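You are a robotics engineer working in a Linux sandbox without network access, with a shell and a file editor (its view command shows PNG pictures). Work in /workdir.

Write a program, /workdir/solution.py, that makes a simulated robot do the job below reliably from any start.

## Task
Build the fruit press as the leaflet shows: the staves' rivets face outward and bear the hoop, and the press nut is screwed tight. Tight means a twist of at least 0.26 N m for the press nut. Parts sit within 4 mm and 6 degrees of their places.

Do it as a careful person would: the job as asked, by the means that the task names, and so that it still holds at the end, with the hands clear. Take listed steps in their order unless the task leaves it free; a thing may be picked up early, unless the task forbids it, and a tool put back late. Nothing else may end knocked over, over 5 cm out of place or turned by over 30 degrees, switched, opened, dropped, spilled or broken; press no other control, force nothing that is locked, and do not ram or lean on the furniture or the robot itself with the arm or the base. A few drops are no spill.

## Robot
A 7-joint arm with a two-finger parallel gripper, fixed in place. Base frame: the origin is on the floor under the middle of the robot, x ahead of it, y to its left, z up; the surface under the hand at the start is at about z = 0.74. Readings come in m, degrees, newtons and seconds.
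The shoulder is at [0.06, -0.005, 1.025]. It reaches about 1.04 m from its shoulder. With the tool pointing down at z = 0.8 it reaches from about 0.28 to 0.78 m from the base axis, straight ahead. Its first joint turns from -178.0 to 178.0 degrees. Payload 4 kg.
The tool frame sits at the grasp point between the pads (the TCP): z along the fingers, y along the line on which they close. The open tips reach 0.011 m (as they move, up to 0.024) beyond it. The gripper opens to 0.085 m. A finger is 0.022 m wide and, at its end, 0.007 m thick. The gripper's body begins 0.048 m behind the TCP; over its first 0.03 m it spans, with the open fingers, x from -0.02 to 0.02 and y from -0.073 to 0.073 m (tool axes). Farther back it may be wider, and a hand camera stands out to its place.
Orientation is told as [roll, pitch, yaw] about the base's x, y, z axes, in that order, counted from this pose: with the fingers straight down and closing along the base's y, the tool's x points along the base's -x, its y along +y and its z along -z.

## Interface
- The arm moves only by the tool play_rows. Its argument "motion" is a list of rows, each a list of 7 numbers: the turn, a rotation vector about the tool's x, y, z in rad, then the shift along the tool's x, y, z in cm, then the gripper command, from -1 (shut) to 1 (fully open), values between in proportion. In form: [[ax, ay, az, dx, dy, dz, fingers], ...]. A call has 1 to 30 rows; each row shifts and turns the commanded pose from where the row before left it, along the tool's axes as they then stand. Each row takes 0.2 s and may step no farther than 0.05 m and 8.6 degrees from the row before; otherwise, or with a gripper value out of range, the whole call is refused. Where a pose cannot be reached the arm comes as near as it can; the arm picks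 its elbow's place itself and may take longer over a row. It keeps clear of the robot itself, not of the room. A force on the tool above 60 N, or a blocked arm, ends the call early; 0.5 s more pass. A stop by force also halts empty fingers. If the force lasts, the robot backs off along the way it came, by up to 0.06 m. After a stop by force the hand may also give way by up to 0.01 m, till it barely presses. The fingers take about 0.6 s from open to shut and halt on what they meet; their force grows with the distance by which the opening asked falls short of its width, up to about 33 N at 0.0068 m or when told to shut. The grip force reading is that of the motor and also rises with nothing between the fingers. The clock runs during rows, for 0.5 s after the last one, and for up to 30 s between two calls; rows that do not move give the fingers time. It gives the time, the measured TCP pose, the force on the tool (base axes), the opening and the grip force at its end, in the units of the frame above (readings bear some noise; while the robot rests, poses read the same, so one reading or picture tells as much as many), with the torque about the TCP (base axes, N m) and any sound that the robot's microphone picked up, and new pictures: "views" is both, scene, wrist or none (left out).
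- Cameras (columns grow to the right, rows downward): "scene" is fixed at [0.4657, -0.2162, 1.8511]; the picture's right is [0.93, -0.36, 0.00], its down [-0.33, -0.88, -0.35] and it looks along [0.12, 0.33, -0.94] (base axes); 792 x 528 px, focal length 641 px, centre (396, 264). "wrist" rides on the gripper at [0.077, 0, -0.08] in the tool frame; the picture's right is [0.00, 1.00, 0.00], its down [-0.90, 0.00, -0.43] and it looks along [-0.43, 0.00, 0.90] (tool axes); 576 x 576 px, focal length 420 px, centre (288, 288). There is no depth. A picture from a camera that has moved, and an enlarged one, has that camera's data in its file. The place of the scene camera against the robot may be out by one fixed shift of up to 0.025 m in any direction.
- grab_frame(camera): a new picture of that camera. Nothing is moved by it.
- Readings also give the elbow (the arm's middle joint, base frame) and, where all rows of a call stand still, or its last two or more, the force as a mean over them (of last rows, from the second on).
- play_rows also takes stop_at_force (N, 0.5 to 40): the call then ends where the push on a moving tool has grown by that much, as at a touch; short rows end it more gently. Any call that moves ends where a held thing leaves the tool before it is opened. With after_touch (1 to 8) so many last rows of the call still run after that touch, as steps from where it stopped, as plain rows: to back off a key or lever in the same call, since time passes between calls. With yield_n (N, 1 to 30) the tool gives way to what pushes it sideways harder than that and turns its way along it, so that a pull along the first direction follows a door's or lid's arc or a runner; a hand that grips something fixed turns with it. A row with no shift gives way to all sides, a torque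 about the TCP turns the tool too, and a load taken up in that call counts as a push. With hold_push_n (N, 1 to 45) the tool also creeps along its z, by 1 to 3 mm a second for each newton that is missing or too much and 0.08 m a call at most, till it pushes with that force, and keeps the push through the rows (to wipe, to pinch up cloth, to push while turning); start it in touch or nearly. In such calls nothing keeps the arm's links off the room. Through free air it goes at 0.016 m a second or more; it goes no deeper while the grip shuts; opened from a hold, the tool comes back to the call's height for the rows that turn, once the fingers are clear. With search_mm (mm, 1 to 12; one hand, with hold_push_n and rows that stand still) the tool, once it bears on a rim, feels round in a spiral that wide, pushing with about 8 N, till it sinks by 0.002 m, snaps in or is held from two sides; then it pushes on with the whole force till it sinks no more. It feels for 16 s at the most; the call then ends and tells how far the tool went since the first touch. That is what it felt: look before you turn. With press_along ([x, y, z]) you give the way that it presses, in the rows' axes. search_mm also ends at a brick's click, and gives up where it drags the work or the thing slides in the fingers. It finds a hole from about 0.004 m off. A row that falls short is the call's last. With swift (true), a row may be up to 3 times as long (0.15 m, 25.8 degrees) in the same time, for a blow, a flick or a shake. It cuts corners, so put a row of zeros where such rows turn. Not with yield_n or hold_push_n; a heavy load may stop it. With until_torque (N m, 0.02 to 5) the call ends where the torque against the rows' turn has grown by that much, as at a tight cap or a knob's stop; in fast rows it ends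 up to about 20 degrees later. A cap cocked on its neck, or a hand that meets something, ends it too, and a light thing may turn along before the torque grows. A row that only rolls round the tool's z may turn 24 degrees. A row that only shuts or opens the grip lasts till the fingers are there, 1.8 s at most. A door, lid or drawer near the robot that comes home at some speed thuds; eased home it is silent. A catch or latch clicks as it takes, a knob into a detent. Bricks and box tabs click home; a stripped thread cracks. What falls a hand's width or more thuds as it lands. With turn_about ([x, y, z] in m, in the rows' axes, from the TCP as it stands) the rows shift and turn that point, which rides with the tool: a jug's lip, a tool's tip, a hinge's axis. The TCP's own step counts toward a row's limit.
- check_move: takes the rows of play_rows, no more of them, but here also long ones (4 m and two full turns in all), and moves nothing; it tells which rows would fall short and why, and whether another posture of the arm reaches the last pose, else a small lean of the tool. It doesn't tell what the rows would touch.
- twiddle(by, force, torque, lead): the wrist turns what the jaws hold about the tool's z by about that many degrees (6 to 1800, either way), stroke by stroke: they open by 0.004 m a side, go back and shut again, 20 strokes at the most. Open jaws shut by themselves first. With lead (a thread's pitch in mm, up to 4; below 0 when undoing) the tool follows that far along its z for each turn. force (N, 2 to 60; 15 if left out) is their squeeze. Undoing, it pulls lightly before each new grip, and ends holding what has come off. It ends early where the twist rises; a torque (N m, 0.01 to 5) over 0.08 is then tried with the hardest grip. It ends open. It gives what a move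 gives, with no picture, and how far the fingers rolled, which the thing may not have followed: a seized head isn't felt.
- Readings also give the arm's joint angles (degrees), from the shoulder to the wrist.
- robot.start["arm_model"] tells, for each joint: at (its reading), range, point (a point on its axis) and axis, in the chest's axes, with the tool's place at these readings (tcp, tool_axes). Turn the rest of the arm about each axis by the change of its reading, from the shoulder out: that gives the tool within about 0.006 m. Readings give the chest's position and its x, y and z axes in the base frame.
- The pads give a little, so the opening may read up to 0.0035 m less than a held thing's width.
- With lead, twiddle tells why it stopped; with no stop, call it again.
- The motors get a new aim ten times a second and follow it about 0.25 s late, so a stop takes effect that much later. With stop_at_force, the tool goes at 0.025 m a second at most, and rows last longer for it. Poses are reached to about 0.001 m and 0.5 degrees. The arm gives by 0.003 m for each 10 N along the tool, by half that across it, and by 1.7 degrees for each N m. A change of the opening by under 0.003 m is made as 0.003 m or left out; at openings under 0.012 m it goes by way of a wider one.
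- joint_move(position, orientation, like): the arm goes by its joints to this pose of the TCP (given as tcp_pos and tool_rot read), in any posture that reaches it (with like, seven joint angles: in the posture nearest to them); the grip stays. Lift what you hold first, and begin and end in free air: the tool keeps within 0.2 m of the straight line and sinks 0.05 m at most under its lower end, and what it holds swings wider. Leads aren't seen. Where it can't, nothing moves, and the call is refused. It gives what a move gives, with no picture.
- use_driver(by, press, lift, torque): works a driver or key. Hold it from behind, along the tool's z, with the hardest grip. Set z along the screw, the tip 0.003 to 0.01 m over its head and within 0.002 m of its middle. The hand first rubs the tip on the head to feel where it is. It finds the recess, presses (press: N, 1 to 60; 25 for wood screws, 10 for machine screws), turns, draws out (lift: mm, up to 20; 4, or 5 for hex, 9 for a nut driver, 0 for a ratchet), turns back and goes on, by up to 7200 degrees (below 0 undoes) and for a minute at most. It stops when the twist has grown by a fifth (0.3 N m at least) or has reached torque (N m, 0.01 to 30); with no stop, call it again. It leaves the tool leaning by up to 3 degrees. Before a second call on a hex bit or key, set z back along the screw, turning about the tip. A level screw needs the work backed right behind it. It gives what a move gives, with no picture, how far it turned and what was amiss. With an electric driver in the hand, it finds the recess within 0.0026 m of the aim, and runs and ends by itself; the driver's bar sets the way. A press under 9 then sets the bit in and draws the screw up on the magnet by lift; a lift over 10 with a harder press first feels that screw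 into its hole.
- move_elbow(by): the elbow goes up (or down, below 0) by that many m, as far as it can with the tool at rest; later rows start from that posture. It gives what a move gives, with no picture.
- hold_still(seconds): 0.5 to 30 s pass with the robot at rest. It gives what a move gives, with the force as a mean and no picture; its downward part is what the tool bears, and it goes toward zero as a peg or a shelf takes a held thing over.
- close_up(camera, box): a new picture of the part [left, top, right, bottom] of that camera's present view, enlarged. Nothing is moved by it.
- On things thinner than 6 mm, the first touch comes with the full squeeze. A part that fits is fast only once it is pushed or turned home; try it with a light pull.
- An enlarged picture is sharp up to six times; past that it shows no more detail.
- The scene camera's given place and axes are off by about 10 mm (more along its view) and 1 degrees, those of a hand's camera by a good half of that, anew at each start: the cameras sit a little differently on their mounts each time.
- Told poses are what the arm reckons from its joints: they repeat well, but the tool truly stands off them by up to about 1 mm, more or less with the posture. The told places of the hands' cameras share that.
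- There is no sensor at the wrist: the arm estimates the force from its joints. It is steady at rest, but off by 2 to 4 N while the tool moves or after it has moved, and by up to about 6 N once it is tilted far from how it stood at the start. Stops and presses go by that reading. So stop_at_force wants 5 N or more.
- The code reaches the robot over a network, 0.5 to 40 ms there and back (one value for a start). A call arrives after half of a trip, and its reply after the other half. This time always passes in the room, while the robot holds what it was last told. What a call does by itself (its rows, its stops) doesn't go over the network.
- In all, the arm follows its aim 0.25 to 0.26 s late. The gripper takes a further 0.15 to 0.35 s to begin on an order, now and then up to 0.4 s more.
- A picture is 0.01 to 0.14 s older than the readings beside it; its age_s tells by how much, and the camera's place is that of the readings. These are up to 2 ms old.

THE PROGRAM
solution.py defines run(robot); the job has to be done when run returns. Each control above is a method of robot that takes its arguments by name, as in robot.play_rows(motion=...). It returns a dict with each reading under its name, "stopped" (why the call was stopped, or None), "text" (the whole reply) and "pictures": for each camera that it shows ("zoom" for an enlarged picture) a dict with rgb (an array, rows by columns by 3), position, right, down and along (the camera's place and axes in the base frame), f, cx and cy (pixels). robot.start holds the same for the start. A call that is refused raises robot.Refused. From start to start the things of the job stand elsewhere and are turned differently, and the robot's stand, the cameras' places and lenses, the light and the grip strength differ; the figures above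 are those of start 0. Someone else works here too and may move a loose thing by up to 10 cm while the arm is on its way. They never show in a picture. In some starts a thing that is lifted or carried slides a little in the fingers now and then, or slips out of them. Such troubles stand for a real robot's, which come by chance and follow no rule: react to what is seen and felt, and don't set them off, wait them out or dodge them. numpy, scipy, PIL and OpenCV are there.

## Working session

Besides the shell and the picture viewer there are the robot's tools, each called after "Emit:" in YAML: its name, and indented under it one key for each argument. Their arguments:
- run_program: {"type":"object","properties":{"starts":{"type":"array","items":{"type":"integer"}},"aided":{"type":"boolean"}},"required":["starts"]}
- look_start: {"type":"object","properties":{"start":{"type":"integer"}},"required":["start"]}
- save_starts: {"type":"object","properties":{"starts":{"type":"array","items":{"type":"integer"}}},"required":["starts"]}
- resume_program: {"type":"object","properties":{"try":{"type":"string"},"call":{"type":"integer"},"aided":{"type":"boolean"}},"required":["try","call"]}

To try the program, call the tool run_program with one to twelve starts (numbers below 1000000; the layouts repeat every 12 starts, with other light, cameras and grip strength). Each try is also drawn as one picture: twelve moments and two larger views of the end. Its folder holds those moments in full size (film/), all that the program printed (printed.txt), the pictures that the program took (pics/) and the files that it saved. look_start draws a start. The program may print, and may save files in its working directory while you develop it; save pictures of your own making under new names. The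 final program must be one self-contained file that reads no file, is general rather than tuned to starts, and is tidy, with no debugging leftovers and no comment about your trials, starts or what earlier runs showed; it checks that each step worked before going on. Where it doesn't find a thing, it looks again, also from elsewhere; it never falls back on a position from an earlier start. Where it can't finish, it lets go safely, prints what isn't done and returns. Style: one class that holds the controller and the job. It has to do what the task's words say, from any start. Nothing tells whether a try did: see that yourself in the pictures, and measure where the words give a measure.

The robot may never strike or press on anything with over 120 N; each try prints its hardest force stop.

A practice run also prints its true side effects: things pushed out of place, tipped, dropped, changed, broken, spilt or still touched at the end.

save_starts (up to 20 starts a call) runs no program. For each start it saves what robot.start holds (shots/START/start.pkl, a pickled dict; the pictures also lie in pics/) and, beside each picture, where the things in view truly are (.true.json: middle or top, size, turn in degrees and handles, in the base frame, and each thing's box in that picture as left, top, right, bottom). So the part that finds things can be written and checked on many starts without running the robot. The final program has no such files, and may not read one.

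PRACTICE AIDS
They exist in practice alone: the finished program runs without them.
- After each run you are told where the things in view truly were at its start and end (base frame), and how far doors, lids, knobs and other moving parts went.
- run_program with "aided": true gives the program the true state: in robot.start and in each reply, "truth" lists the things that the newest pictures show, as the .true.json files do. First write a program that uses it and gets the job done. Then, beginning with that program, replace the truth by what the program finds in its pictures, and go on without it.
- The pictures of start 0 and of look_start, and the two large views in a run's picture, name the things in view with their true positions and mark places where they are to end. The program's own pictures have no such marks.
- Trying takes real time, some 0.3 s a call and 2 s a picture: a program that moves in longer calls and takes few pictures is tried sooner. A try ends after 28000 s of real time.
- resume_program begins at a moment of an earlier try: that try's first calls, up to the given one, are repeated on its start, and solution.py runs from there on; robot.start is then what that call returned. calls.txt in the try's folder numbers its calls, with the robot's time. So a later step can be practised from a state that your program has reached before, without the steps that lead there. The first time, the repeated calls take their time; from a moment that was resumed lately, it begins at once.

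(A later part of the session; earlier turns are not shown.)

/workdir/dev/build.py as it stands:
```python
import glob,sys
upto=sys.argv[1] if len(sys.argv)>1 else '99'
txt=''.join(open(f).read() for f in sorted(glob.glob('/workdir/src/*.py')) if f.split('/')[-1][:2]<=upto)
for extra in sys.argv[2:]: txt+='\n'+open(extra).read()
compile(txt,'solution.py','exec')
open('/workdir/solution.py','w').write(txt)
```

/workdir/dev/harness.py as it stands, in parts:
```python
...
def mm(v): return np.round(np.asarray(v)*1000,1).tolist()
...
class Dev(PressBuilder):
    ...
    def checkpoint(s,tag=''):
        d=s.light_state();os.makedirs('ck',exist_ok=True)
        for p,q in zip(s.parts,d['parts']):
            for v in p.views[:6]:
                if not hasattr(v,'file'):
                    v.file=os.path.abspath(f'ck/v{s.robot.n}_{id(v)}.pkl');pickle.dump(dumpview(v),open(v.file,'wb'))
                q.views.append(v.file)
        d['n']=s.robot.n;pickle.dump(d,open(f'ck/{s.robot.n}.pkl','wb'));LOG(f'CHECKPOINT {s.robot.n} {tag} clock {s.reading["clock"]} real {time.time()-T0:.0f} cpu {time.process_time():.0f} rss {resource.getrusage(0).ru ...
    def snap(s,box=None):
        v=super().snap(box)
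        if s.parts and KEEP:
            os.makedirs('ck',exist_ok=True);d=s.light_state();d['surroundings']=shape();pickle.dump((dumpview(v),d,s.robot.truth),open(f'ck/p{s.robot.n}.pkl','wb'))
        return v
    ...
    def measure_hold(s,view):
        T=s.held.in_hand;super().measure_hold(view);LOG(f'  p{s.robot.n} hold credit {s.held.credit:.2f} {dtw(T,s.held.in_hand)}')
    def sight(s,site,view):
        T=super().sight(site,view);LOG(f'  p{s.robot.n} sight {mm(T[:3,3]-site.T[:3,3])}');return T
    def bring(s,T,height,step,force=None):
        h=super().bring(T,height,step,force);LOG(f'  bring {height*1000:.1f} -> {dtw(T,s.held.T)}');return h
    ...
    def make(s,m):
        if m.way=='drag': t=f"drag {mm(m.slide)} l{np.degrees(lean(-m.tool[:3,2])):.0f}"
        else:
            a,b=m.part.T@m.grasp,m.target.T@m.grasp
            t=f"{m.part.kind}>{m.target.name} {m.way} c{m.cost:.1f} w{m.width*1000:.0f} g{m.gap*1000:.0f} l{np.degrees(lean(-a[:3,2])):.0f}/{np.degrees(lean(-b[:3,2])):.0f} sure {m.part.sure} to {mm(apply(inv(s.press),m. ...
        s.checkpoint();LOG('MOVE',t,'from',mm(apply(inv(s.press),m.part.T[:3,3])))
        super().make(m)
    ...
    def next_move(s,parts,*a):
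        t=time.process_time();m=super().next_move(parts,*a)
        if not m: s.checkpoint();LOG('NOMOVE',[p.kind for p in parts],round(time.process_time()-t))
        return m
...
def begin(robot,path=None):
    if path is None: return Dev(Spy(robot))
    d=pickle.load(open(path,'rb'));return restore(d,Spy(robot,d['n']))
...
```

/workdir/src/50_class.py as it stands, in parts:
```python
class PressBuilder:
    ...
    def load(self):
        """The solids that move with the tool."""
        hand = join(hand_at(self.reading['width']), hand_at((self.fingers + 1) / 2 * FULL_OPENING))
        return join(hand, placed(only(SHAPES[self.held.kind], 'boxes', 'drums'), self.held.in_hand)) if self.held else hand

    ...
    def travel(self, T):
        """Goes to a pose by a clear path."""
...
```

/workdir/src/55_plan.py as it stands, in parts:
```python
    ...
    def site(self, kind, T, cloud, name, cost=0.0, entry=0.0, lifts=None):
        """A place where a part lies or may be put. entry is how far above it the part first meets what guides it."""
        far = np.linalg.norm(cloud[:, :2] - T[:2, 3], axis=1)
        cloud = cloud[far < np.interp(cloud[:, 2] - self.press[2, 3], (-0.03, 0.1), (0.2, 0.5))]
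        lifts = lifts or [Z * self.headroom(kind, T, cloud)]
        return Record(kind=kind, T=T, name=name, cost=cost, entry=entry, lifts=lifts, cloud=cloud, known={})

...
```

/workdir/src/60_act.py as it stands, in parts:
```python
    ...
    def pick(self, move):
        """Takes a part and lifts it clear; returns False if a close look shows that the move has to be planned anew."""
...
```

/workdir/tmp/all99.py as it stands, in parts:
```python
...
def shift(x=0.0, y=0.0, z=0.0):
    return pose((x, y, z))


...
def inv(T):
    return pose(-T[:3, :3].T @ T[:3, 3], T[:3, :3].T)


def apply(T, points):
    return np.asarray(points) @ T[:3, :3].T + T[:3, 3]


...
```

```bash
cd /workdir; for s in 2 4; do echo == $s; grep -v '^   #' runs/014_start$s/log.txt | grep -v '  bring' | cut -c1-190; done
```

```text
== 2
  stock s77 22 views; new [('block', 0.77, [-13, -203, -58], 1, 0), ('block', 0.77, [-219, -109, -39], 1, 0), ('plate', 0.73, [245, -125, -41], 1, 0), ('thrus', 0.7, [511, -101, -64], 1, 0),
CHECKPOINT 77 surveyed clock 90.7 real 187 cpu 51 rss 571 {'play': 36, 'hold': 15, 'grab': 14, 'clos': 3}
CHECKPOINT 77  clock 90.7 real 196 cpu 54 rss 571 {'play': 36, 'hold': 15, 'grab': 14, 'clos': 3}
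MOVE drain tube>press firm c1.7 w26 g7 l30/30 sure True to [-0.0, 0.0, 20.5] from [-394.9, 53.5, -15.0]
  p81 confirm drain tube credit 0.73 [-0.1, -0.0, -0.0] [-0.0, -0.1, -0.1] 
  p90 hold credit 0.90 [-0.0, -0.1, 0.0] [0.1, 0.0, -0.2]
  p94 hold credit 0.88 [-0.0, -0.1, 0.0] [0.0, 0.0, -0.1]
  p94 sight [-0.1, -0.1, -0.0]
  p105 confirm drain tube credit 0.74 [-0.0, 0.0, 0.0] [-0.3, -0.2, 0.0] 
CHECKPOINT 105  clock 168.8 real 285 cpu 57 rss 571 {'play': 114, 'hold': 19, 'grab': 18, 'clos': 3}
MOVE plate>press firm c1.2 w32 g7 l30/30 sure True to [-0.0, -0.0, 79.0] from [244.6, -125.2, -41.0]
  p109 confirm plate credit 0.82 [0.1, 0.0, -0.0] [-0.1, -0.1, 0.1] 
  p118 hold credit 0.95 [0.0, 0.3, -0.0] [-0.4, 0.0, 0.5]
  p122 hold credit 0.96 [0.0, -0.0, -0.0] [0.0, 0.0, -0.0]
  p122 sight [0.0, 0.0, 0.0]
  p132 confirm plate credit 0.77 [-0.1, -0.1, 0.3] [0.4, 0.3, 0.3] 
CHECKPOINT 132  clock 212.8 real 344 cpu 60 rss 571 {'play': 162, 'hold': 23, 'grab': 21, 'clos': 3}
MOVE block>press firm c0.8 w54 g7 l15/15 sure True to [0.2, -32.0, 93.0] from [-219.0, -108.9, -39.5]
  p135 confirm block credit 0.67 [0.2, 0.2, 0.2] [-0.0, -0.0, 0.0] 
  p144 hold credit 0.81 [-0.0, 1.1, 0.0] [0.6, 0.0, 0.1]
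  p148 hold credit 0.81 [-0.0, 0.3, 0.0] [-0.1, 0.0, 0.1]
  p148 sight [0.2, -0.1, 0.1]
  p157 confirm block credit 0.72 [0.0, 0.0, 0.1] [0.2, -0.1, 0.1] 
CHECKPOINT 157  clock 247.7 real 393 cpu 64 rss 571 {'play': 201, 'hold': 27, 'grab': 24, 'clos': 3}
MOVE block>flat firm c2.8 w54 g7 l60/30 sure True to [180.0, -60.0, -37.0] from [-13.4, -202.5, -57.7]
  p161 confirm block credit 0.71 [0.5, -0.4, -0.3] [0.0, 0.3, -0.1] 
  p171 hold credit 0.66 [-0.0, 13.7, 0.0] [-9.0, -0.0, 9.9]
  p179 confirm block credit 0.67 [-0.1, 0.0, 0.3] [-0.1, 0.0, 0.1] 
CHECKPOINT 179  clock 293.2 real 443 cpu 65 rss 571 {'play': 241, 'hold': 30, 'grab': 29, 'clos': 3}
MOVE block>press firm c0.9 w54 g7 l0/0 sure True to [-0.2, 32.0, 93.0] from [180.0, -60.1, -39.9]
  p182 confirm block credit 0.78 [0.0, 0.0, -0.6] [0.0, -0.1, 0.0] 
  p191 hold credit 0.82 [-0.0, 0.6, 0.0] [0.8, -0.0, -1.1]
  p195 hold credit 0.82 [-0.0, 0.2, 0.0] [0.5, -0.0, -0.5]
  p195 sight [-0.0, -0.2, 0.1]
  p201 hold credit 0.81 [-0.0, -0.0, 0.0] [0.2, -0.0, -0.2]
  p201 sight [-0.1, -0.4, 0.1]
  p207 hold credit 0.82 [-0.0, -0.0, 0.0] [0.1, -0.0, -0.1]
  p207 sight [0.2, -0.1, 0.0]
  p213 hold credit 0.82 [-0.0, -0.1, 0.0] [0.1, -0.0, -0.1]
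  p213 sight [0.1, -0.3, 0.0]
  p222 confirm block credit 0.72 [0.0, -0.0, 0.0] [0.2, -0.2, -0.0] 
CHECKPOINT 222  clock 341.7 real 532 cpu 68 rss 571 {'play': 313, 'hold': 38, 'grab': 34, 'clos': 3}
MOVE thrust disc>press firm c1.5 w58 g7 l1/0 sure True to [0.0, -0.0, 117.0] from [511.5, -101.2, -63.8]
  p225 confirm thrust disc credit 0.75 [-0.1, 0.0, 0.0] [-0.0, -0.1, 0.1] 
TROUBLE 230 RuntimeError('the fingers met something on their way to the thrust disc')
CHECKPOINT 230  clock 355.3 real 542 cpu 69 rss 571 {'play': 322, 'hold': 39, 'grab': 35, 'clos': 3}
SEARCH thrust disc 0 [511.6, -101.2, -63.7]
  stock s248 6 views; new [('thrus', 0.78, [557, -72, -63], 1, 0)] lacking {}
CHECKPOINT 248  clock 372.7 real 558 cpu 72 rss 571 {'play': 328, 'hold': 42, 'grab': 39, 'clos': 3}
MOVE thrust disc>press firm c1.5 w58 g7 l15/15 sure True to [0.0, -0.0, 117.0] from [556.9, -71.7, -63.5]
  p251 confirm thrust disc credit 0.73 [-0.0, 0.0, 0.0] [-0.1, -0.0, 0.0] 
TROUBLE 258 RuntimeError('the thrust disc has slipped out of the fingers')
CHECKPOINT 258  clock 389.8 real 572 cpu 72 rss 571 {'play': 340, 'hold': 43, 'grab': 39, 'clos': 3}
SEARCH thrust disc 0 [419.0, 6.3, 27.9]
  stock s276 6 views; new [('thrus', 0.85, [487, -19, -64], 1, 0)] lacking {}
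CHECKPOINT 276  clock 408.6 real 594 cpu 76 rss 571 {'play': 350, 'hold': 48, 'grab': 43, 'clos': 3}
MOVE thrust disc>press firm c1.5 w58 g7 l0/0 sure True to [0.0, -0.0, 117.0] from [486.7, -18.8, -63.9]
  p279 confirm thrust disc credit 0.71 [-0.1, -0.0, -0.0] [0.0, -0.1, 0.1] 
  p288 hold credit 0.86 [-0.0, -0.5, 0.0] [-0.4, 0.0, -0.9]
  p292 hold credit 0.87 [-0.0, -0.1, -0.0] [-0.0, 0.0, 0.0]
  p292 sight [-0.4, 0.0, 0.0]
  p302 confirm thrust disc credit 0.76 [0.0, -0.0, -0.0] [-0.1, 0.4, -0.0] 
CHECKPOINT 302  clock 448.3 real 650 cpu 79 rss 571 {'play': 396, 'hold': 52, 'grab': 46, 'clos': 3}
MOVE washer>press firm c2.7 w36 g7 l15/15 sure True to [-0.0, -0.0, 129.5] from [377.4, -75.3, -49.2]
  p305 confirm washer credit 0.71 [0.1, -0.3, 0.0] [-0.1, -0.3, 0.1] 
  p314 hold credit 0.85 [0.0, -0.1, 0.0] [-0.1, 0.0, -0.2]
  p318 hold credit 0.84 [0.0, -0.0, -0.0] [-0.0, 0.0, 0.0]
  p318 sight [-0.3, -0.4, 0.0]
  p328 confirm washer credit 0.69 [-0.0, 0.0, 0.0] [-0.2, -0.3, 0.1] 
CHECKPOINT 328 end clock 485.9 real 701 cpu 80 rss 571 {'play': 440, 'hold': 56, 'grab': 49, 'clos': 3}
== 4
  stock s78 22 views; new [('plate', 0.83, [190, -80, -42], 1, 0), ('stave', 0.83, [-241, -183, -14], 1, 0), ('stave', 0.81, [-188, -152, -54], 1, 0), ('press', 0.8, [403, 30, -44], 1, 0), (
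CHECKPOINT 78 surveyed clock 97.7 real 219 cpu 59 rss 579 {'play': 41, 'hold': 15, 'grab': 14, 'clos': 3}
CHECKPOINT 78  clock 97.7 real 222 cpu 62 rss 579 {'play': 41, 'hold': 15, 'grab': 14, 'clos': 3}
MOVE drain tube>press firm c1.7 w26 g7 l30/30 sure True to [0.0, 0.0, 20.5] from [-463.2, 24.0, -26.8]
  p81 confirm drain tube credit 0.81 [-0.0, -0.1, -0.0] [0.1, -0.1, -0.1] 
  p90 hold credit 0.89 [-0.1, 0.0, 0.1] [0.0, 0.2, -0.5]
  p94 hold credit 0.88 [-0.0, -0.1, 0.0] [0.1, 0.1, -0.2]
  p94 sight [-0.1, -0.0, -0.0]
  p105 confirm drain tube credit 0.74 [0.0, 0.0, -0.0] [-0.7, 0.1, -0.0] 
CHECKPOINT 105  clock 172.3 real 310 cpu 65 rss 579 {'play': 118, 'hold': 19, 'grab': 18, 'clos': 3}
MOVE plate>press firm c1.2 w32 g7 l30/30 sure True to [0.0, 0.0, 79.0] from [190.0, -80.2, -42.1]
  p108 confirm plate credit 0.88 [-0.0, 0.0, 0.0] [-0.0, -0.1, 0.0] 
  p117 hold credit 0.98 [-0.0, 0.4, -0.0] [0.9, 0.0, 0.0]
  p121 hold credit 0.98 [0.0, 0.0, -0.0] [0.0, 0.0, -0.0]
  p121 sight [0.0, 0.0, 0.0]
  p131 confirm plate credit 0.85 [-0.0, 0.0, -0.0] [0.1, 0.2, -0.0] 
CHECKPOINT 131  clock 212.7 real 364 cpu 69 rss 579 {'play': 160, 'hold': 24, 'grab': 21, 'clos': 3}
MOVE block>press firm c1.0 w54 g7 l0/0 sure True to [0.0, 32.0, 93.0] from [46.0, -187.0, -51.2]
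  p134 confirm block credit 0.74 [0.1, -0.1, -0.0] [-0.0, -0.0, -0.2] 
  p143 hold credit 0.86 [0.0, 0.2, -0.0] [1.0, 0.0, -1.8]
  p147 hold credit 0.87 [-0.0, -0.2, 0.0] [0.3, -0.0, -0.3]
  p147 sight [0.2, -0.2, 0.1]
  p156 confirm block credit 0.58 [0.0, -0.1, 0.1] [-0.7, -0.2, 0.1] 
CHECKPOINT 156  clock 247.3 real 423 cpu 83 rss 579 {'play': 198, 'hold': 28, 'grab': 24, 'clos': 3}
MOVE drag [25.3, -12.0, 0.0] l20 from [-403.1, 140.3, -40.0]
  p159 confirm block credit 0.62 [-0.0, 0.3, -0.1] [0.0, -0.3, 0.1] 
CHECKPOINT 164  clock 275.4 real 451 cpu 83 rss 579 {'play': 224, 'hold': 29, 'grab': 24, 'clos': 3}
SEARCH block 0 [-390.8, 165.6, -39.9]
  stock s182 6 views; new [('block', 0.78, [-403, 141, -40], 1, 0)] lacking {}
CHECKPOINT 182  clock 296.1 real 481 cpu 90 rss 579 {'play': 236, 'hold': 34, 'grab': 30, 'clos': 3}
MOVE drag [16.3, -22.8, 0.0] l20 from [-402.8, 140.9, -40.0]
  p185 confirm block credit 0.65 [0.0, 0.0, 0.0] [0.0, -0.1, 0.1] 
CHECKPOINT 190  clock 315.1 real 507 cpu 90 rss 579 {'play': 261, 'hold': 35, 'grab': 30, 'clos': 3}
SEARCH block 0 [-379.9, 157.2, -40.0]
  stock s208 6 views; new [('block', 0.8, [-403, 141, -40], 1, 0)] lacking {}
CHECKPOINT 208  clock 334.9 real 530 cpu 96 rss 579 {'play': 271, 'hold': 39, 'grab': 33, 'clos': 3}
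MOVE drag [11.7, -25.4, 0.0] l20 from [-402.9, 141.1, -39.7]
  p211 confirm block credit 0.65 [-0.0, 0.1, -0.0] [0.0, -0.1, 0.0] 
CHECKPOINT 216  clock 354.6 real 555 cpu 96 rss 579 {'play': 295, 'hold': 40, 'grab': 34, 'clos': 3}
SEARCH block 0 [-377.3, 152.8, -39.7]
  stock s234 6 views; new [('block', 0.82, [-401, 141, -40], 1, 0), ('stave', 0.73, [-435, 78, -56], 1, 0), ('stave', 0.68, [-516, 124, -65], 1, 0)] lacking {}
CHECKPOINT 234  clock 374.5 real 581 cpu 104 rss 579 {'play': 305, 'hold': 44, 'grab': 38, 'clos': 3}
MOVE block>press firm c1.4 w54 g7 l16/15 sure True to [-0.0, -32.0, 93.0] from [-401.4, 141.4, -39.6]
  p237 confirm block credit 0.72 [-0.0, -0.0, 0.0] [0.0, -0.0, 0.1] 
  p246 hold credit 0.83 [0.0, 0.6, -0.0] [-0.4, 0.0, -0.1]
  p250 hold credit 0.83 [0.0, 0.1, -0.0] [-0.2, 0.0, 0.2]
  p250 sight [-0.5, -0.4, 0.0]
  p259 confirm block credit 0.71 [0.0, 0.0, 0.2] [0.0, -0.1, 0.1] 
CHECKPOINT 259  clock 414.3 real 623 cpu 106 rss 579 {'play': 340, 'hold': 48, 'grab': 39, 'clos': 3}
MOVE thrust disc>press firm c1.6 w58 g7 l15/15 sure True to [-0.0, 0.0, 117.0] from [510.9, -72.6, -63.7]
  p262 confirm thrust disc credit 0.79 [0.0, -0.0, -0.0] [-0.1, -0.0, 0.1] 
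  p271 hold credit 0.89 [-0.0, -0.1, -0.0] [0.2, 0.0, -0.4]
  p275 hold credit 0.87 [-0.0, -0.0, -0.0] [0.0, 0.0, -0.0]
  p275 sight [-0.2, -0.4, 0.0]
  p285 confirm thrust disc credit 0.74 [-0.0, 0.0, 0.0] [-0.4, -0.2, -0.0] 
CHECKPOINT 285  clock 451.5 real 673 cpu 109 rss 579 {'play': 381, 'hold': 51, 'grab': 41, 'clos': 3}
MOVE washer>press firm c2.7 w36 g7 l1/0 sure True to [-0.0, 0.0, 129.5] from [378.0, -75.3, -48.8]
  p288 confirm washer credit 0.76 [0.0, -0.1, -0.0] [-0.1, -0.1, 0.1] 
  p297 hold credit 0.89 [-0.0, -0.0, 0.0] [-0.1, 0.0, -0.3]
  p301 hold credit 0.90 [-0.0, 0.1, -0.0] [0.1, 0.0, -0.2]
  p301 sight [-0.2, -0.1, 0.0]
  p311 confirm washer credit 0.78 [-0.0, 0.0, 0.0] [-0.2, -0.0, 0.0] 
CHECKPOINT 311 end clock 485.9 real 724 cpu 109 rss 579 {'play': 425, 'hold': 55, 'grab': 44, 'clos': 3}
```

View /workdir/runs/014_start4/film.png

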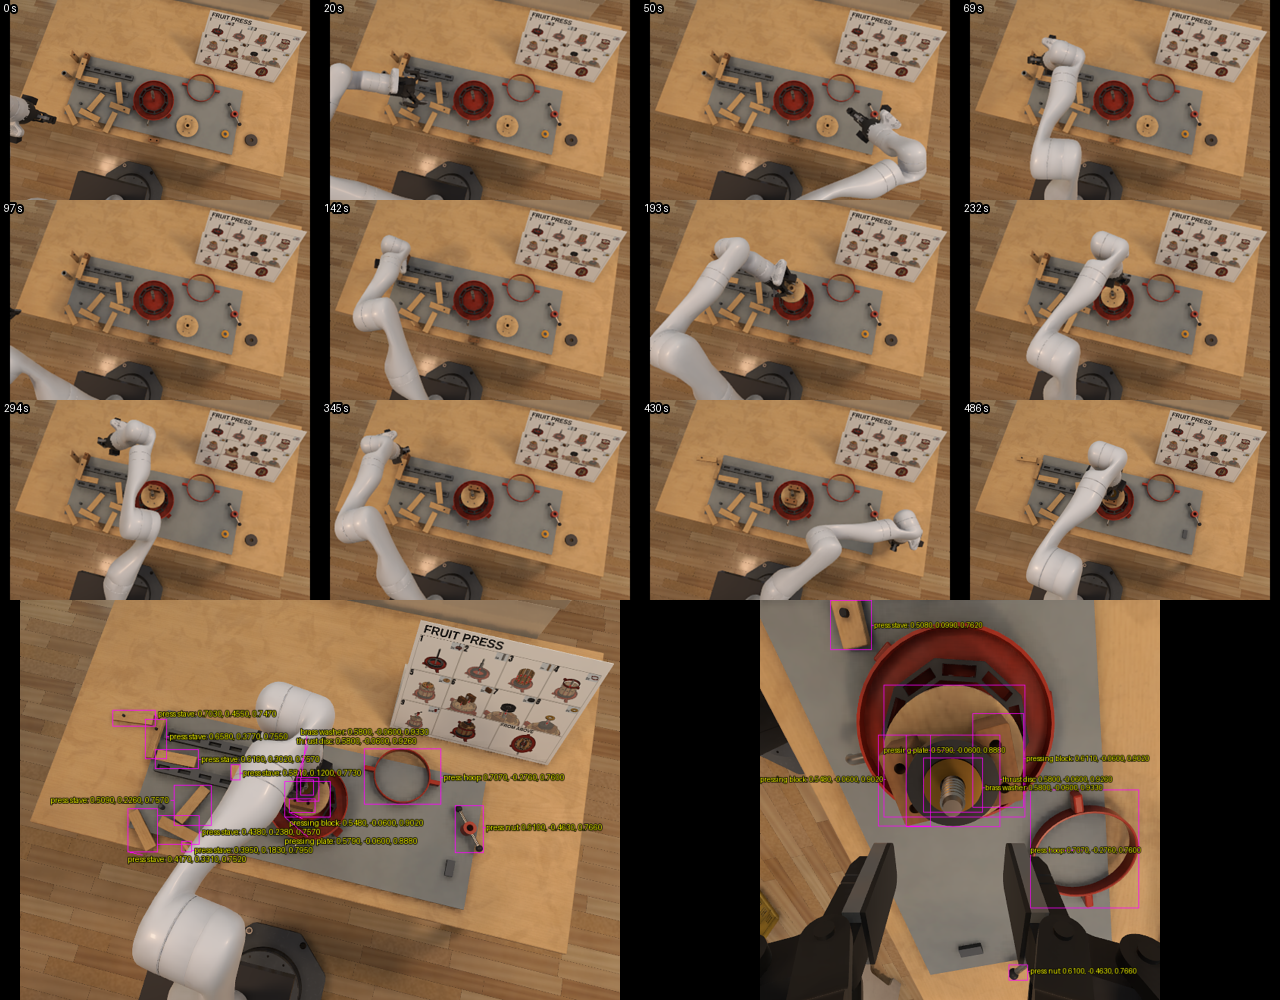

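```bash
cd /workdir; awk '/CHECKPOINT 156/,/CHECKPOINT 164/' runs/014_start4/log.txt | cut -c1-170;awk '/CHECKPOINT 208/,/CHECKPOINT 216/' runs/014_start4/log.txt | cut -c1-170; echo; awk '/CHECKPOINT 157/,/CHECKPOINT 230/' runs/014_start2/log.txt | cut -c1-150;  awk '/CHECKPOINT 248/,/CHECKPOINT 258/' runs/014_start2/log.txt | cut -c1-200
```

```text
CHECKPOINT 156  clock 247.3 real 423 cpu 83 rss 579 {'play': 198, 'hold': 28, 'grab': 24, 'clos': 3}
MOVE drag [25.3, -12.0, 0.0] l20 from [-403.1, 140.3, -40.0]
   #157 r15  t264.7 F[0.3, 0.8, 0.8] Mz-0.09 w0.0 z0.8805  
  p159 confirm block credit 0.62 [-0.0, 0.3, -0.1] [0.0, -0.3, 0.1] 
   #160 r4  t267.0 F[0.3, -0.6, 1.1] Mz0.04 w0.0 z0.8217  
   #161 r15 stop_a=6 t270.8 F[-0.5, 0.6, 1.5] Mz-0.16 w0.0 z0.8131 stopped in row 15: the force on the tool changed by as much as was ask 
   #162 r10 stop_a=20 t273.3 F[-1.3, 0.4, 1.0] Mz-0.09 w0.0 z0.8129  
   #163 r3  t274.4 F[-1.7, 0.5, 0.0] Mz-0.29 w0.0 z0.8319  
   #164 r2  t275.4 F[0.0, 0.8, 0.1] Mz-0.07 w0.0 z0.8791  
CHECKPOINT 164  clock 275.4 real 451 cpu 83 rss 579 {'play': 224, 'hold': 29, 'grab': 24, 'clos': 3}
CHECKPOINT 208  clock 334.9 real 530 cpu 96 rss 579 {'play': 271, 'hold': 39, 'grab': 33, 'clos': 3}
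MOVE drag [11.7, -25.4, 0.0] l20 from [-402.9, 141.1, -39.7]
   #209 r11  t344.0 F[-0.3, -1.0, 0.6] Mz-0.14 w0.0 z0.8795  
  p211 confirm block credit 0.65 [-0.0, 0.1, -0.0] [0.0, -0.1, 0.0] 
   #212 r4  t346.4 F[-1.4, -0.7, 1.0] Mz-0.01 w0.0 z0.8217  
   #213 r15 stop_a=6 t349.9 F[-2.8, 0.4, 4.8] Mz-0.06 w0.0 z0.813  
   #214 r10 stop_a=20 t352.4 F[-3.8, -2.3, 7.9] Mz-0.09 w0.0 z0.8141  
   #215 r3  t353.5 F[-1.5, 0.8, -0.5] Mz-0.12 w0.0 z0.8274  
   #216 r2  t354.6 F[-0.8, -1.6, 1.8] Mz-0.03 w0.0 z0.8754  
CHECKPOINT 216  clock 354.6 real 555 cpu 96 rss 579 {'play': 295, 'hold': 40, 'grab': 34, 'clos': 3}

CHECKPOINT 157  clock 247.7 real 393 cpu 64 rss 571 {'play': 201, 'hold': 27, 'grab': 24, 'clos': 3}
MOVE block>flat firm c2.8 w54 g7 l60/30 sure True to [180.0, -60.0, -37.0] from [-13.4, -202.5, -57.7]
   #158 r30  t257.8 F[1.0, 0.3, 2.0] Mz-0.31 w68.0 z0.8468  
   #159 r13  t260.9 F[2.1, 0.1, 2.5] Mz-0.59 w68.0 z0.7983  
  p161 confirm block credit 0.71 [0.5, -0.4, -0.3] [0.0, 0.3, -0.1] 
   #162 r3  t263.2 F[0.5, -0.1, 2.8] Mz-0.39 w68.0 z0.7775  
   #163 r5 stop_a=8 t264.7 F[1.6, -0.2, 2.9] Mz-0.52 w68.0 z0.7657  
   #164 r5 stop_a=6 t266.3 F[0.8, 0.1, 2.1] Mz-0.5 w68.0 z0.762  
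   #165 r1  t267.9 F[0.7, 0.2, 2.0] Mz-0.51 w54.0 z0.7619  
   #166 r4 stop_a=20 t269.3 F[2.2, -0.7, 1.3] Mz-0.51 w54.0 z0.7738  
   #167 r3  t270.4 F[0.5, 0.3, 1.6] Mz-0.54 w54.0 z0.8074  
   #168 r30  t277.2 F[-0.2, 2.4, 1.0] Mz0.2 w54.0 z0.9006  
   #169 r23  t282.4 F[-0.5, 0.2, -0.6] Mz0.0 w54.0 z0.8276  
  p171 hold credit 0.66 [-0.0, 13.7, 0.0] [-9.0, -0.0, 9.9]
   #172 r2  t284.7 F[-0.4, -0.3, -1.7] Mz0.08 w54.0 z0.8103  
  bring 30.0 -> [0.3, 0.2, 0.0] [-0.2, -0.3, 30.0]
   #173 r5 stop_a=8 t286.3 F[0.5, 0.0, -0.5] Mz0.22 w54.0 z0.7871  
  bring 6.0 -> [-0.4, 0.1, 0.1] [-0.4, 0.0, 6.4]
   #174 r10 stop_a=5 t288.9 F[0.9, 0.9, 0.6] Mz0.23 w54.0 z0.7773 stopped in row 10: the force on the tool changed by as much as was ask 
  bring -7.0 -> [-0.0, -0.1, -0.4] [0.0, 0.6, -3.2]
   #175 r1  t290.1 F[1.1, 1.0, 0.1] Mz0.26 w62.8 z0.7773  
   #176 r3  t291.2 F[0.3, -0.1, -0.3] Mz0.13 w62.8 z0.7922  
   #177 r2  t292.2 F[1.1, -0.7, -1.1] Mz0.17 w62.8 z0.8286  
  p179 confirm block credit 0.67 [-0.1, 0.0, 0.3] [-0.1, 0.0, 0.1] 
CHECKPOINT 179  clock 293.2 real 443 cpu 65 rss 571 {'play': 241, 'hold': 30, 'grab': 29, 'clos': 3}
MOVE block>press firm c0.9 w54 g7 l0/0 sure True to [-0.2, 32.0, 93.0] from [180.0, -60.1, -39.9]
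   #180 r6  t295.7 F[-1.0, 0.5, 1.0] Mz-0.05 w68.0 z0.851  
  p182 confirm block credit 0.78 [0.0, 0.0, -0.6] [0.0, -0.1, 0.0] 
   #183 r3  t297.9 F[-0.4, 0.9, -0.1] Mz-0.02 w68.0 z0.8095  
   #184 r5 stop_a=8 t299.5 F[-1.1, 0.7, 0.9] Mz0.02 w68.0 z0.789  
   #185 r5 stop_a=6 t301.1 F[0.3, 0.4, 0.7] Mz0.09 w68.0 z0.7812  
   #186 r1  t302.9 F[0.2, 0.4, 2.7] Mz0.14 w54.0 z0.7815  
   #187 r4 stop_a=20 t304.2 F[-0.1, 0.6, 0.1] Mz-0.01 w54.0 z0.793  
   #188 r3  t305.4 F[-0.3, 0.5, 0.0] Mz-0.02 w54.0 z0.8265  
   #189 r14  t308.8 F[0.5, 1.5, 1.2] Mz0.11 w54.0 z1.0179  
  p191 hold credit 0.82 [-0.0, 0.6, 0.0] [0.8, -0.0, -1.1]
   #192 r6  t311.8 F[-0.9, 1.5, 0.0] Mz0.04 w54.0 z0.9416  
  bring 29.0 -> [0.3, -0.2, 0.3] [0.1, -0.4, 28.6]
   #193 r3 stop_a=8 t313.0 F[-0.1, 1.3, -0.1] Mz0.1 w54.0 z0.9267  
  bring 14.0 -> [-0.2, 0.0, 0.3] [0.0, -0.1, 13.7]
  p195 hold credit 0.82 [-0.0, 0.2, 0.0] [0.5, -0.0, -0.5]
  p195 sight [-0.0, -0.2, 0.1]
   #196 r2 stop_a=6 t315.2 F[-0.5, 1.3, -0.5] Mz0.06 w54.0 z0.9238  
  bring 11.5 -> [0.1, 0.3, -0.2] [0.4, 0.0, 11.2]
   #197 r2 stop_a=6 t316.3 F[0.4, 1.9, 0.1] Mz0.02 w54.0 z0.9223  
  bring 9.0 -> [-0.1, 0.0, 0.1] [-0.0, -0.1, 9.7]
   #198 r8 stop_a=6 t318.0 F[0.4, 2.1, 0.9] Mz0.03 w54.0 z0.9215 stopped in row 6: the force on the tool changed by as much as was aske 
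  bring 2.0 -> [-0.1, 0.0, 0.1] [0.2, 0.0, 8.9]
   #199 r2 stop_a=8 t318.9 F[-0.4, 0.9, -1.6] Mz-0.11 w54.0 z0.926  
  bring 14.0 -> [0.3, -0.3, 0.1] [-0.3, -0.1, 13.5]
  p201 hold credit 0.81 [-0.0, -0.0, 0.0] [0.2, -0.0, -0.2]
  p201 sight [-0.1, -0.4, 0.1]
   #202 r2 stop_a=6 t321.1 F[-0.8, 1.3, -1.0] Mz-0.06 w54.0 z0.9232  
  bring 11.5 -> [-0.2, 0.0, 0.0] [0.5, 0.5, 10.9]
   #203 r2 stop_a=6 t322.1 F[-0.7, 1.2, -1.0] Mz-0.01 w54.0 z0.9224  
  bring 9.0 -> [-0.2, 0.0, 0.0] [-0.3, -0.7, 10.1]
   #204 r9 stop_a=6 t323.9 F[-1.0, 0.6, 0.3] Mz0.01 w54.0 z0.9215 stopped in row 7: the force on the tool changed by as much as was aske 
  bring 2.0 -> [0.4, 0.1, 0.0] [-0.2, -0.4, 9.2]
   #205 r1 stop_a=8 t324.7 F[-0.8, 0.5, -0.6] Mz0.01 w54.0 z0.9258  
  bring 14.0 -> [-0.3, -0.2, -0.1] [0.0, 0.1, 13.6]
  p207 hold credit 0.82 [-0.0, -0.0, 0.0] [0.1, -0.0, -0.1]
  p207 sight [0.2, -0.1, 0.0]
   #208 r2 stop_a=6 t326.9 F[-0.7, 0.6, 0.4] Mz0.03 w54.0 z0.9241  
  bring 11.5 -> [-0.2, -0.1, 0.0] [-0.4, 0.3, 11.9]
   #209 r2 stop_a=6 t327.9 F[-0.8, 1.0, 2.2] Mz-0.02 w54.0 z0.9217  
  bring 9.0 -> [0.0, 0.3, -0.5] [0.4, -0.2, 9.5]
   #210 r8 stop_a=6 t329.6 F[-0.1, 0.3, 1.7] Mz0.03 w54.0 z0.9215 stopped in row 6: the force on the tool changed by as much as was aske 
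  bring 2.0 -> [0.0, 0.2, -0.1] [0.4, -0.1, 9.3]
   #211 r1 stop_a=8 t330.3 F[-1.6, 0.9, -0.4] Mz0.06 w54.0 z0.9257  
  bring 14.0 -> [0.0, 0.2, -0.1] [-0.3, -1.0, 13.5]
  p213 hold credit 0.82 [-0.0, -0.1, 0.0] [0.1, -0.0, -0.1]
  p213 sight [0.1, -0.3, 0.0]
   #214 r2 stop_a=6 t332.5 F[-0.8, 1.1, -0.7] Mz0.09 w54.0 z0.9242  
  bring 11.5 -> [0.2, -0.4, -0.0] [0.1, 0.9, 12.2]
   #215 r2 stop_a=6 t333.5 F[-0.8, 1.6, 0.3] Mz0.05 w54.0 z0.9209  
  bring 9.0 -> [-0.2, -0.2, -0.0] [-0.7, 0.0, 8.9]
   #216 r7 stop_a=6 t335.4 F[-1.0, 0.9, 0.1] Mz-0.07 w54.0 z0.9141  
  bring 2.0 -> [0.0, 0.2, -0.0] [0.7, -0.3, 2.0]
   #217 r6 stop_a=7 t337.4 F[-1.2, -0.2, 0.9] Mz-0.06 w54.0 z0.9139 stopped in row 6: the force on the tool changed by as much as was aske 
  bring -3.0 -> [0.0, 0.2, -0.0] [0.4, -0.1, 1.8]
   #218 r1  t338.6 F[-1.0, -0.1, -0.5] Mz-0.06 w62.8 z0.9139  
   #219 r3  t339.7 F[0.1, 0.7, -0.6] Mz0.08 w62.8 z0.9345  
   #220 r2  t340.7 F[0.3, 2.2, 0.4] Mz0.1 w62.8 z0.9842  
  p222 confirm block credit 0.72 [0.0, -0.0, 0.0] [0.2, -0.2, -0.0] 
CHECKPOINT 222  clock 341.7 real 532 cpu 68 rss 571 {'play': 313, 'hold': 38, 'grab': 34, 'clos': 3}
MOVE thrust disc>press firm c1.5 w58 g7 l1/0 sure True to [0.0, -0.0, 117.0] from [511.5, -101.2, -63.8]
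   #223 r18  t348.1 F[-1.0, 0.8, 1.0] Mz0.09 w72.0 z0.8314  
  p225 confirm thrust disc credit 0.75 [-0.1, 0.0, 0.0] [-0.0, -0.1, 0.1] 
   #226 r2  t350.2 F[-0.6, 0.5, 0.3] Mz0.1 w72.0 z0.7919  
   #227 r5 stop_a=8 t351.8 F[0.2, 0.5, -0.3] Mz0.15 w72.0 z0.7691  
   #228 r4 stop_a=6 t353.2 F[-0.4, -0.8, 4.7] Mz0.11 w72.8 z0.7663  
   #229 r3  t354.4 F[-0.8, 0.4, -0.5] Mz-0.09 w72.0 z0.7827  
   #230 r2  t355.3 F[0.0, 0.4, -0.6] Mz-0.02 w72.0 z0.8323  
TROUBLE 230 RuntimeError('the fingers met something on their way to the thrust disc')
CHECKPOINT 230  clock 355.3 real 542 cpu 69 rss 571 {'play': 322, 'hold': 39, 'grab': 35, 'clos': 3}
CHECKPOINT 248  clock 372.7 real 558 cpu 72 rss 571 {'play': 328, 'hold': 42, 'grab': 39, 'clos': 3}
MOVE thrust disc>press firm c1.5 w58 g7 l15/15 sure True to [0.0, -0.0, 117.0] from [556.9, -71.7, -63.5]
   #249 r11  t378.4 F[-1.4, 0.2, 0.6] Mz-0.01 w72.0 z0.831  
  p251 confirm thrust disc credit 0.73 [-0.0, 0.0, 0.0] [-0.1, -0.0, 0.0] 
   #252 r3  t380.6 F[-1.0, 0.5, 1.2] Mz-0.06 w72.0 z0.7914  
   #253 r5 stop_a=8 t382.2 F[-0.7, -0.5, 1.2] Mz0.0 w72.0 z0.7712  
   #254 r5 stop_a=6 t383.7 F[-1.2, 0.2, 1.4] Mz0.06 w72.0 z0.7632  
   #255 r1  t385.5 F[-1.0, 1.1, 3.6] Mz-0.01 w57.6 z0.7646  
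   #256 r4 stop_a=20 t386.8 F[-0.8, 0.5, -1.8] Mz-0.13 w57.6 z0.7752  
   #257 r3  t388.0 F[-0.6, 0.9, -1.9] Mz-0.14 w57.6 z0.8096  
   #258 r17  t389.8 F[-1.5, 1.0, 0.3] Mz-0.09 w0.0 z0.8543 stopped in row 4: the held thing left the tool; the commanded pose is  
TROUBLE 258 RuntimeError('the thrust disc has slipped out of the fingers')
CHECKPOINT 258  clock 389.8 real 572 cpu 72 rss 571 {'play': 340, 'hold': 43, 'grab': 39, 'clos': 3}
```

```bash
cd /workdir; for s in 0 1 3 7; do echo == $s; grep -v '^   #' runs/014_start$s/log.txt | grep -v '  bring' | grep -v CHECKP | grep -v sight| cut -c1-130; done
```

```text
== 0
  stock s78 22 views; new [('thrus', 0.81, [507, -118, -63], 1, 0), ('plate', 0.76, [197, -105, -42], 1, 0), ('press', 0.76, [461,
MOVE drain tube>press firm c1.7 w26 g7 l30/30 sure True to [0.0, 0.0, 20.5] from [-166.2, 192.2, -26.2]
  p82 confirm drain tube credit 0.71 [-0.0, -0.1, 0.0] [0.0, -0.1, 0.0] 
  p92 hold credit 0.85 [-0.1, -0.3, 0.1] [-0.2, 0.1, -0.1]
  p96 hold credit 0.84 [-0.1, -0.1, 0.0] [0.0, 0.1, -0.1]
  p107 confirm drain tube credit 0.76 [-0.1, -0.1, 0.0] [-0.2, -0.4, 0.0] 
MOVE plate>press firm c1.2 w32 g7 l30/30 sure True to [0.0, 0.0, 79.0] from [197.1, -105.0, -41.6]
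  p110 confirm plate credit 0.84 [-0.1, 0.1, 0.0] [-0.0, -0.0, 0.4] 
  p119 hold credit 0.96 [0.1, -0.3, 0.0] [-0.7, -0.1, -0.1]
  p123 hold credit 0.96 [0.0, -0.0, -0.0] [-0.0, -0.0, 0.0]
  p133 confirm plate credit 0.79 [0.1, -0.0, 0.6] [-0.4, -0.2, 0.1] 
MOVE block>press firm c0.9 w54 g7 l15/15 sure True to [0.4, -32.0, 93.0] from [-318.8, -25.0, -39.8]
  p136 confirm block credit 0.74 [0.0, 0.4, 0.4] [-0.1, -0.1, 0.1] 
  p145 hold credit 0.80 [0.0, 0.8, -0.0] [0.4, 0.0, -1.3]
  p149 hold credit 0.77 [0.0, -0.1, -0.0] [0.1, 0.0, -0.2]
  p158 confirm block credit 0.75 [0.0, -0.1, 0.3] [-0.3, -0.2, 0.1] 
MOVE block>press firm c0.9 w54 g7 l0/0 sure True to [-0.4, 32.0, 93.0] from [-180.1, -94.9, -40.2]
  p161 confirm block credit 0.57 [-0.1, -0.0, -0.2] [-0.0, -0.1, 0.2] 
  p170 hold credit 0.85 [0.0, 0.0, -0.0] [0.8, 0.0, -0.8]
  p174 hold credit 0.85 [0.0, -0.0, -0.0] [0.3, 0.0, -0.3]
  p183 confirm block credit 0.59 [0.1, -0.1, -0.1] [-0.5, -0.4, 0.1] 
MOVE thrust disc>press firm c2.4 w58 g7 l30/30 sure True to [0.0, 0.0, 117.0] from [506.7, -118.0, -63.1]
  p186 confirm thrust disc credit 0.59 [0.1, -0.0, -0.0] [-0.4, -0.1, 0.1] 
  p195 hold credit 0.87 [0.0, -0.2, 0.0] [-0.1, -0.1, -1.2]
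  p199 hold credit 0.85 [0.0, -0.0, 0.0] [0.0, -0.0, -0.0]
  p209 confirm thrust disc credit 0.78 [0.0, -0.0, 0.0] [0.0, -0.0, -0.1] 
MOVE washer>press firm c3.1 w36 g7 l15/15 sure True to [0.0, 0.0, 129.5] from [378.5, -74.8, -48.9]
  p212 confirm washer credit 0.66 [0.2, -0.0, -0.0] [-0.2, -0.1, 0.3] 
  p221 hold credit 0.88 [0.0, -0.2, 0.0] [-0.8, -0.1, -0.8]
  p225 hold credit 0.88 [0.0, -0.1, 0.0] [0.0, -0.0, -0.0]
  p235 confirm washer credit 0.67 [-0.0, -0.0, -0.0] [-0.4, -0.5, 0.0] 
== 1
  stock s77 22 views; new [('thrus', 0.84, [381, -148, -52], 1, 0), ('plate', 0.83, [257, -129, -42], 1, 0), ('drain', 0.83, [-362
MOVE drain tube>press firm c1.7 w26 g7 l30/30 sure True to [0.0, 0.0, 20.5] from [-362.2, -131.8, -15.8]
  p80 confirm drain tube credit 0.74 [0.0, -0.0, -0.0] [0.0, 0.1, -0.0] 
  p89 hold credit 0.89 [-0.0, -0.2, 0.0] [-0.1, 0.1, -0.4]
  p93 hold credit 0.89 [-0.0, -0.1, 0.0] [0.1, 0.0, -0.1]
  p104 confirm drain tube credit 0.75 [0.1, 0.0, 0.0] [-0.3, 0.2, 0.0] 
MOVE plate>press firm c1.2 w32 g7 l30/30 sure True to [-0.0, 0.0, 79.0] from [256.8, -129.2, -41.8]
  p107 confirm plate credit 0.86 [0.0, 0.0, -0.0] [-0.0, 0.0, -0.0] 
  p116 hold credit 0.79 [-0.0, 1.6, 0.0] [0.3, -0.0, 0.3]
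  p120 hold credit 0.82 [-0.0, 1.4, 0.0] [-0.5, -0.0, 1.3]
  p130 confirm plate credit 0.82 [0.0, -0.0, -1.8] [-0.1, -0.1, 0.1] 
MOVE block>press firm c0.8 w54 g7 l15/15 sure True to [-1.0, -32.0, 93.0] from [-286.0, -150.8, -39.9]
  p133 confirm block credit 0.65 [-0.1, -0.0, -0.1] [-0.1, 0.1, 0.2] 
  p142 hold credit 0.81 [-0.0, 0.8, 0.0] [0.5, -0.0, -0.6]
  p146 hold credit 0.81 [-0.0, 0.1, 0.0] [0.1, -0.0, -0.1]
  p155 confirm block credit 0.70 [-0.0, 0.0, -0.1] [-0.1, -0.1, 0.1] 
MOVE block>press firm c0.9 w54 g7 l11/0 sure True to [1.0, 32.0, 93.0] from [-457.9, -96.0, -45.4]
  p158 confirm block credit 0.76 [0.1, -0.3, 0.0] [-0.0, 0.2, 0.0] 
  p167 hold credit 0.87 [-0.0, -0.1, 0.0] [0.9, -0.0, -1.3]
  p171 hold credit 0.85 [-0.0, -0.2, 0.0] [0.3, -0.0, -0.4]
  p180 confirm block credit 0.64 [0.0, -0.1, -0.0] [-0.5, -0.5, 0.1] 
MOVE thrust disc>press firm c1.5 w58 g7 l15/15 sure True to [-0.0, 0.0, 117.0] from [380.9, -148.3, -51.9]
  p183 confirm thrust disc credit 0.73 [0.0, 0.0, 0.0] [0.0, 0.1, 0.0] 
  p192 hold credit 0.89 [-0.0, 0.1, 0.0] [-0.2, -0.0, 0.6]
  p196 hold credit 0.87 [-0.0, -0.0, -0.0] [-0.0, -0.0, 0.0]
  p206 confirm thrust disc credit 0.75 [-0.0, -0.0, -0.0] [-0.2, 0.3, -0.0] 
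MOVE washer>press firm c2.8 w36 g7 l14/15 sure True to [0.0, 0.0, 129.5] from [377.8, -75.2, -48.3]
  p209 confirm washer credit 0.77 [-0.1, -0.1, -0.0] [0.0, 0.1, -0.1] 
  p218 hold credit 0.87 [-0.0, 0.3, -0.0] [-0.5, -0.0, 0.5]
  p222 hold credit 0.89 [-0.0, 0.1, 0.0] [-0.1, -0.0, 0.1]
  p232 confirm washer credit 0.73 [-0.0, 0.0, -0.0] [-0.6, -0.1, 0.0] 
== 3
  stock s78 22 views; new [('block', 0.75, [-190, -155, -39], 1, 0), ('stave', 0.73, [-190, -93, -49], 1, 0), ('block', 0.72, [-35
MOVE drain tube>press firm c1.6 w26 g7 l30/30 sure True to [0.0, 0.0, 20.5] from [-273.9, 129.9, -14.7]
  p81 confirm drain tube credit 0.75 [-0.0, 0.0, -0.0] [-0.0, -0.0, -0.1] 
  p90 hold credit 0.89 [-0.0, -0.4, 0.0] [-0.3, 0.0, -0.1]
  p94 hold credit 0.89 [-0.0, -0.1, 0.0] [0.1, 0.0, -0.1]
  p105 confirm drain tube credit 0.76 [-0.1, 0.0, 0.0] [0.2, -0.0, 0.1] 
MOVE plate>press firm c1.2 w32 g7 l30/30 sure True to [0.0, 0.0, 79.0] from [189.8, -79.9, -40.7]
  p108 confirm plate credit 0.86 [0.1, 0.2, 0.0] [-0.1, -0.0, -0.2] 
  p117 hold credit 0.90 [0.1, -0.3, 0.0] [-0.8, -0.1, 1.0]
  p121 hold credit 0.91 [0.1, 0.1, 0.0] [-0.0, -0.0, 0.1]
  p131 confirm plate credit 0.78 [0.1, -0.0, 0.7] [0.3, -0.3, 0.3] 
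MOVE block>press firm c0.9 w54 g7 l1/0 sure True to [-0.4, 32.0, 93.0] from [-190.2, -155.2, -39.4]
  p134 confirm block credit 0.70 [0.2, 0.0, -0.7] [-0.2, -0.1, 0.0] 
  p143 hold credit 0.84 [0.0, 0.4, -0.0] [0.4, 0.0, -0.8]
  p147 hold credit 0.85 [0.0, 0.2, -0.0] [0.4, 0.0, -0.4]
  p153 hold credit 0.85 [0.0, -0.0, -0.0] [0.2, 0.0, -0.2]
  p162 confirm block credit 0.53 [0.0, -0.0, 0.2] [-0.7, -0.7, 0.1] 
MOVE block>press firm c0.9 w54 g7 l16/15 sure True to [0.4, -32.0, 93.0] from [-352.6, 188.7, -50.1]
  p165 confirm block credit 0.76 [-0.5, -0.3, -0.0] [-0.3, 0.1, 0.3] 
  p174 hold credit 0.76 [0.0, 0.6, -0.0] [1.0, 0.0, -0.2]
  p178 hold credit 0.78 [0.0, -0.2, -0.0] [0.2, 0.0, -0.2]
  p187 confirm block credit 0.51 [-0.0, 0.0, -0.1] [-0.7, -0.7, 0.0] 
MOVE thrust disc>press firm c1.9 w58 g7 l30/30 sure True to [0.0, 0.0, 117.0] from [411.9, 61.7, -52.0]
  p190 confirm thrust disc credit 0.67 [-0.0, -0.0, 0.0] [-0.2, 0.0, 0.0] 
  p199 hold credit 0.87 [-0.0, -0.0, -0.0] [-0.9, 0.0, -0.3]
  p203 hold credit 0.82 [-0.0, 0.0, -0.0] [-0.0, -0.0, 0.0]
  p213 confirm thrust disc credit 0.74 [0.0, 0.0, 0.0] [-0.4, -0.3, -0.1] 
MOVE washer>press firm c2.8 w36 g7 l1/0 sure True to [0.0, 0.0, 129.5] from [377.8, -74.5, -49.1]
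  p216 confirm washer credit 0.66 [0.4, 0.3, 0.0] [-0.1, -0.2, 0.1] 
  p225 hold credit 0.89 [0.0, -0.2, -0.0] [-0.7, -0.0, -0.8]
  p229 hold credit 0.90 [0.0, 0.0, -0.0] [0.1, -0.0, -0.1]
  p239 confirm washer credit 0.74 [-0.0, 0.0, 0.0] [0.0, -0.2, 0.1] 
== 7
  stock s77 22 views; new [('block', 0.82, [-403, -117, -40], 1, 0), ('drain', 0.81, [-315, -50, -15], 1, 0), ('block', 0.81, [61,
MOVE drain tube>press firm c1.7 w26 g7 l30/30 sure True to [0.0, -0.0, 20.5] from [-315.0, -50.2, -15.1]
  p80 confirm drain tube credit 0.76 [-0.0, 0.0, -0.0] [-0.1, -0.0, -0.1] 
  p89 hold credit 0.89 [-0.1, -0.5, 0.0] [-0.3, 0.1, 0.3]
  p93 hold credit 0.88 [-0.0, -0.0, 0.0] [0.0, 0.0, 0.0]
  p104 confirm drain tube credit 0.76 [-0.0, -0.0, 0.0] [0.2, -0.1, 0.0] 
MOVE plate>press firm c1.3 w32 g7 l30/30 sure True to [0.0, 0.0, 79.0] from [182.9, -133.1, -41.2]
  p107 confirm plate credit 0.88 [0.0, -0.0, 0.1] [-0.0, 0.1, -0.2] 
  p116 hold credit 0.93 [-0.0, 0.1, 0.0] [-0.0, -0.1, -0.1]
  p120 hold credit 0.93 [-0.0, 0.0, 0.0] [-0.0, -0.0, 0.0]
  p130 confirm plate credit 0.83 [0.0, -0.0, -0.5] [0.2, -0.3, 0.2] 
MOVE block>press firm c0.8 w54 g7 l15/15 sure True to [-0.3, -32.0, 93.0] from [-403.0, -117.2, -39.6]
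  p133 confirm block credit 0.72 [0.0, -0.1, -0.0] [0.1, 0.1, 0.1] 
  p142 hold credit 0.81 [0.0, 1.2, -0.0] [0.3, -0.0, -0.8]
  p146 hold credit 0.75 [0.0, 0.3, -0.0] [-0.0, -0.0, 0.0]
  p155 confirm block credit 0.75 [0.0, -0.0, 0.6] [0.2, -0.5, 0.0] 
MOVE block>press firm c1.4 w54 g7 l17/0 sure True to [0.3, 32.0, 93.0] from [60.6, -178.8, -42.8]
  p158 confirm block credit 0.77 [-0.0, 0.0, 0.1] [-0.0, -0.1, -0.0] 
  p167 hold credit 0.84 [-0.0, 0.2, 0.0] [0.7, -0.0, -1.1]
  p171 hold credit 0.83 [-0.0, 0.1, 0.0] [0.4, 0.0, -0.3]
  p180 confirm block credit 0.63 [0.0, 0.0, -0.2] [-0.4, -0.5, 0.1] 
MOVE thrust disc>press firm c1.2 w58 g7 l13/15 sure True to [0.0, -0.0, 117.0] from [328.6, -167.4, -52.1]
  p183 confirm thrust disc credit 0.73 [-0.1, 0.0, -0.0] [0.1, 0.0, -0.1] 
  p192 hold credit 0.89 [-0.0, 0.5, -0.0] [0.1, -0.0, 1.3]
  p196 hold credit 0.89 [-0.0, 0.1, -0.0] [-0.1, -0.0, 0.1]
  p206 confirm thrust disc credit 0.76 [-0.0, 0.0, 0.0] [-0.3, -0.4, 0.0] 
MOVE washer>press firm c2.7 w36 g7 l15/15 sure True to [0.0, -0.0, 129.5] from [377.7, -75.1, -48.6]
  p209 confirm washer credit 0.78 [0.2, 0.2, 0.0] [0.0, 0.0, -0.0] 
  p218 hold credit 0.86 [-0.0, -0.0, 0.0] [0.7, -0.0, 0.4]
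  p222 hold credit 0.86 [-0.0, -0.1, -0.0] [0.1, -0.0, -0.1]
  p232 confirm washer credit 0.73 [0.0, 0.0, -0.0] [-0.4, -0.2, 0.1] 
```

```bash
cd /workdir; python3 - <<'EOF'
import pickle
d=pickle.load(open('shots/7/start.pkl','rb'));print(d['arm_model']['range'])
EOF
cat > dev/n1.py <<'EOF'
def nt(B):
    B.robot.grab_frame(camera='wrist')
    t=[t for t in B.robot.truth if t['name']=='press nut']
    return (mm(apply(inv(B.press),t[0]['centre'])),{k:v for k,v in t[0].items() if k not in('name','centre','box','size')}) if t else None
def run(robot):
    B=begin(robot,'/workdir/runs/014_start7/ck/232.pkl')
    for _ in range(3):
        m=B.next_move([p for p in B.parts if p.kind=='press nut'])
        if m.target.name=='press': break
        B.make(m)
    print('grasp',np.round(m.grasp,3),m.width)
    B.pick(m);site=m.target;part=B.held
    B.travel(shift(*site.lifts[-1])@site.T@inv(part.in_hand));B.measure_hold(B.snap())
    B.bring(site.T,site.entry+.022,.015);B.bring(site.T,site.entry+.007,.005,8)
    v=B.snap();B.measure_hold(v);T=B.sight(site,v);B.checkpoint('above')
    print(B.reading['joint angles'],nt(B))
    for h,s in((site.entry+.0045,.002),(site.entry+.002,.002),(site.entry-.012,.001)):
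        print(B.bring(T,h,s,6)-site.entry)
    B.snap();print(nt(B));B.checkpoint('on')
EOF
python3 dev/build.py 99 dev/harness.py dev/n1.py
```

```text
[[-175.0, 175.0], [-126.0, 126.0], [-175.0, 175.0], [2.0, 145.0], [-175.0, 175.0], [-117.0, 117.0], [-175.0, 175.0]]
```

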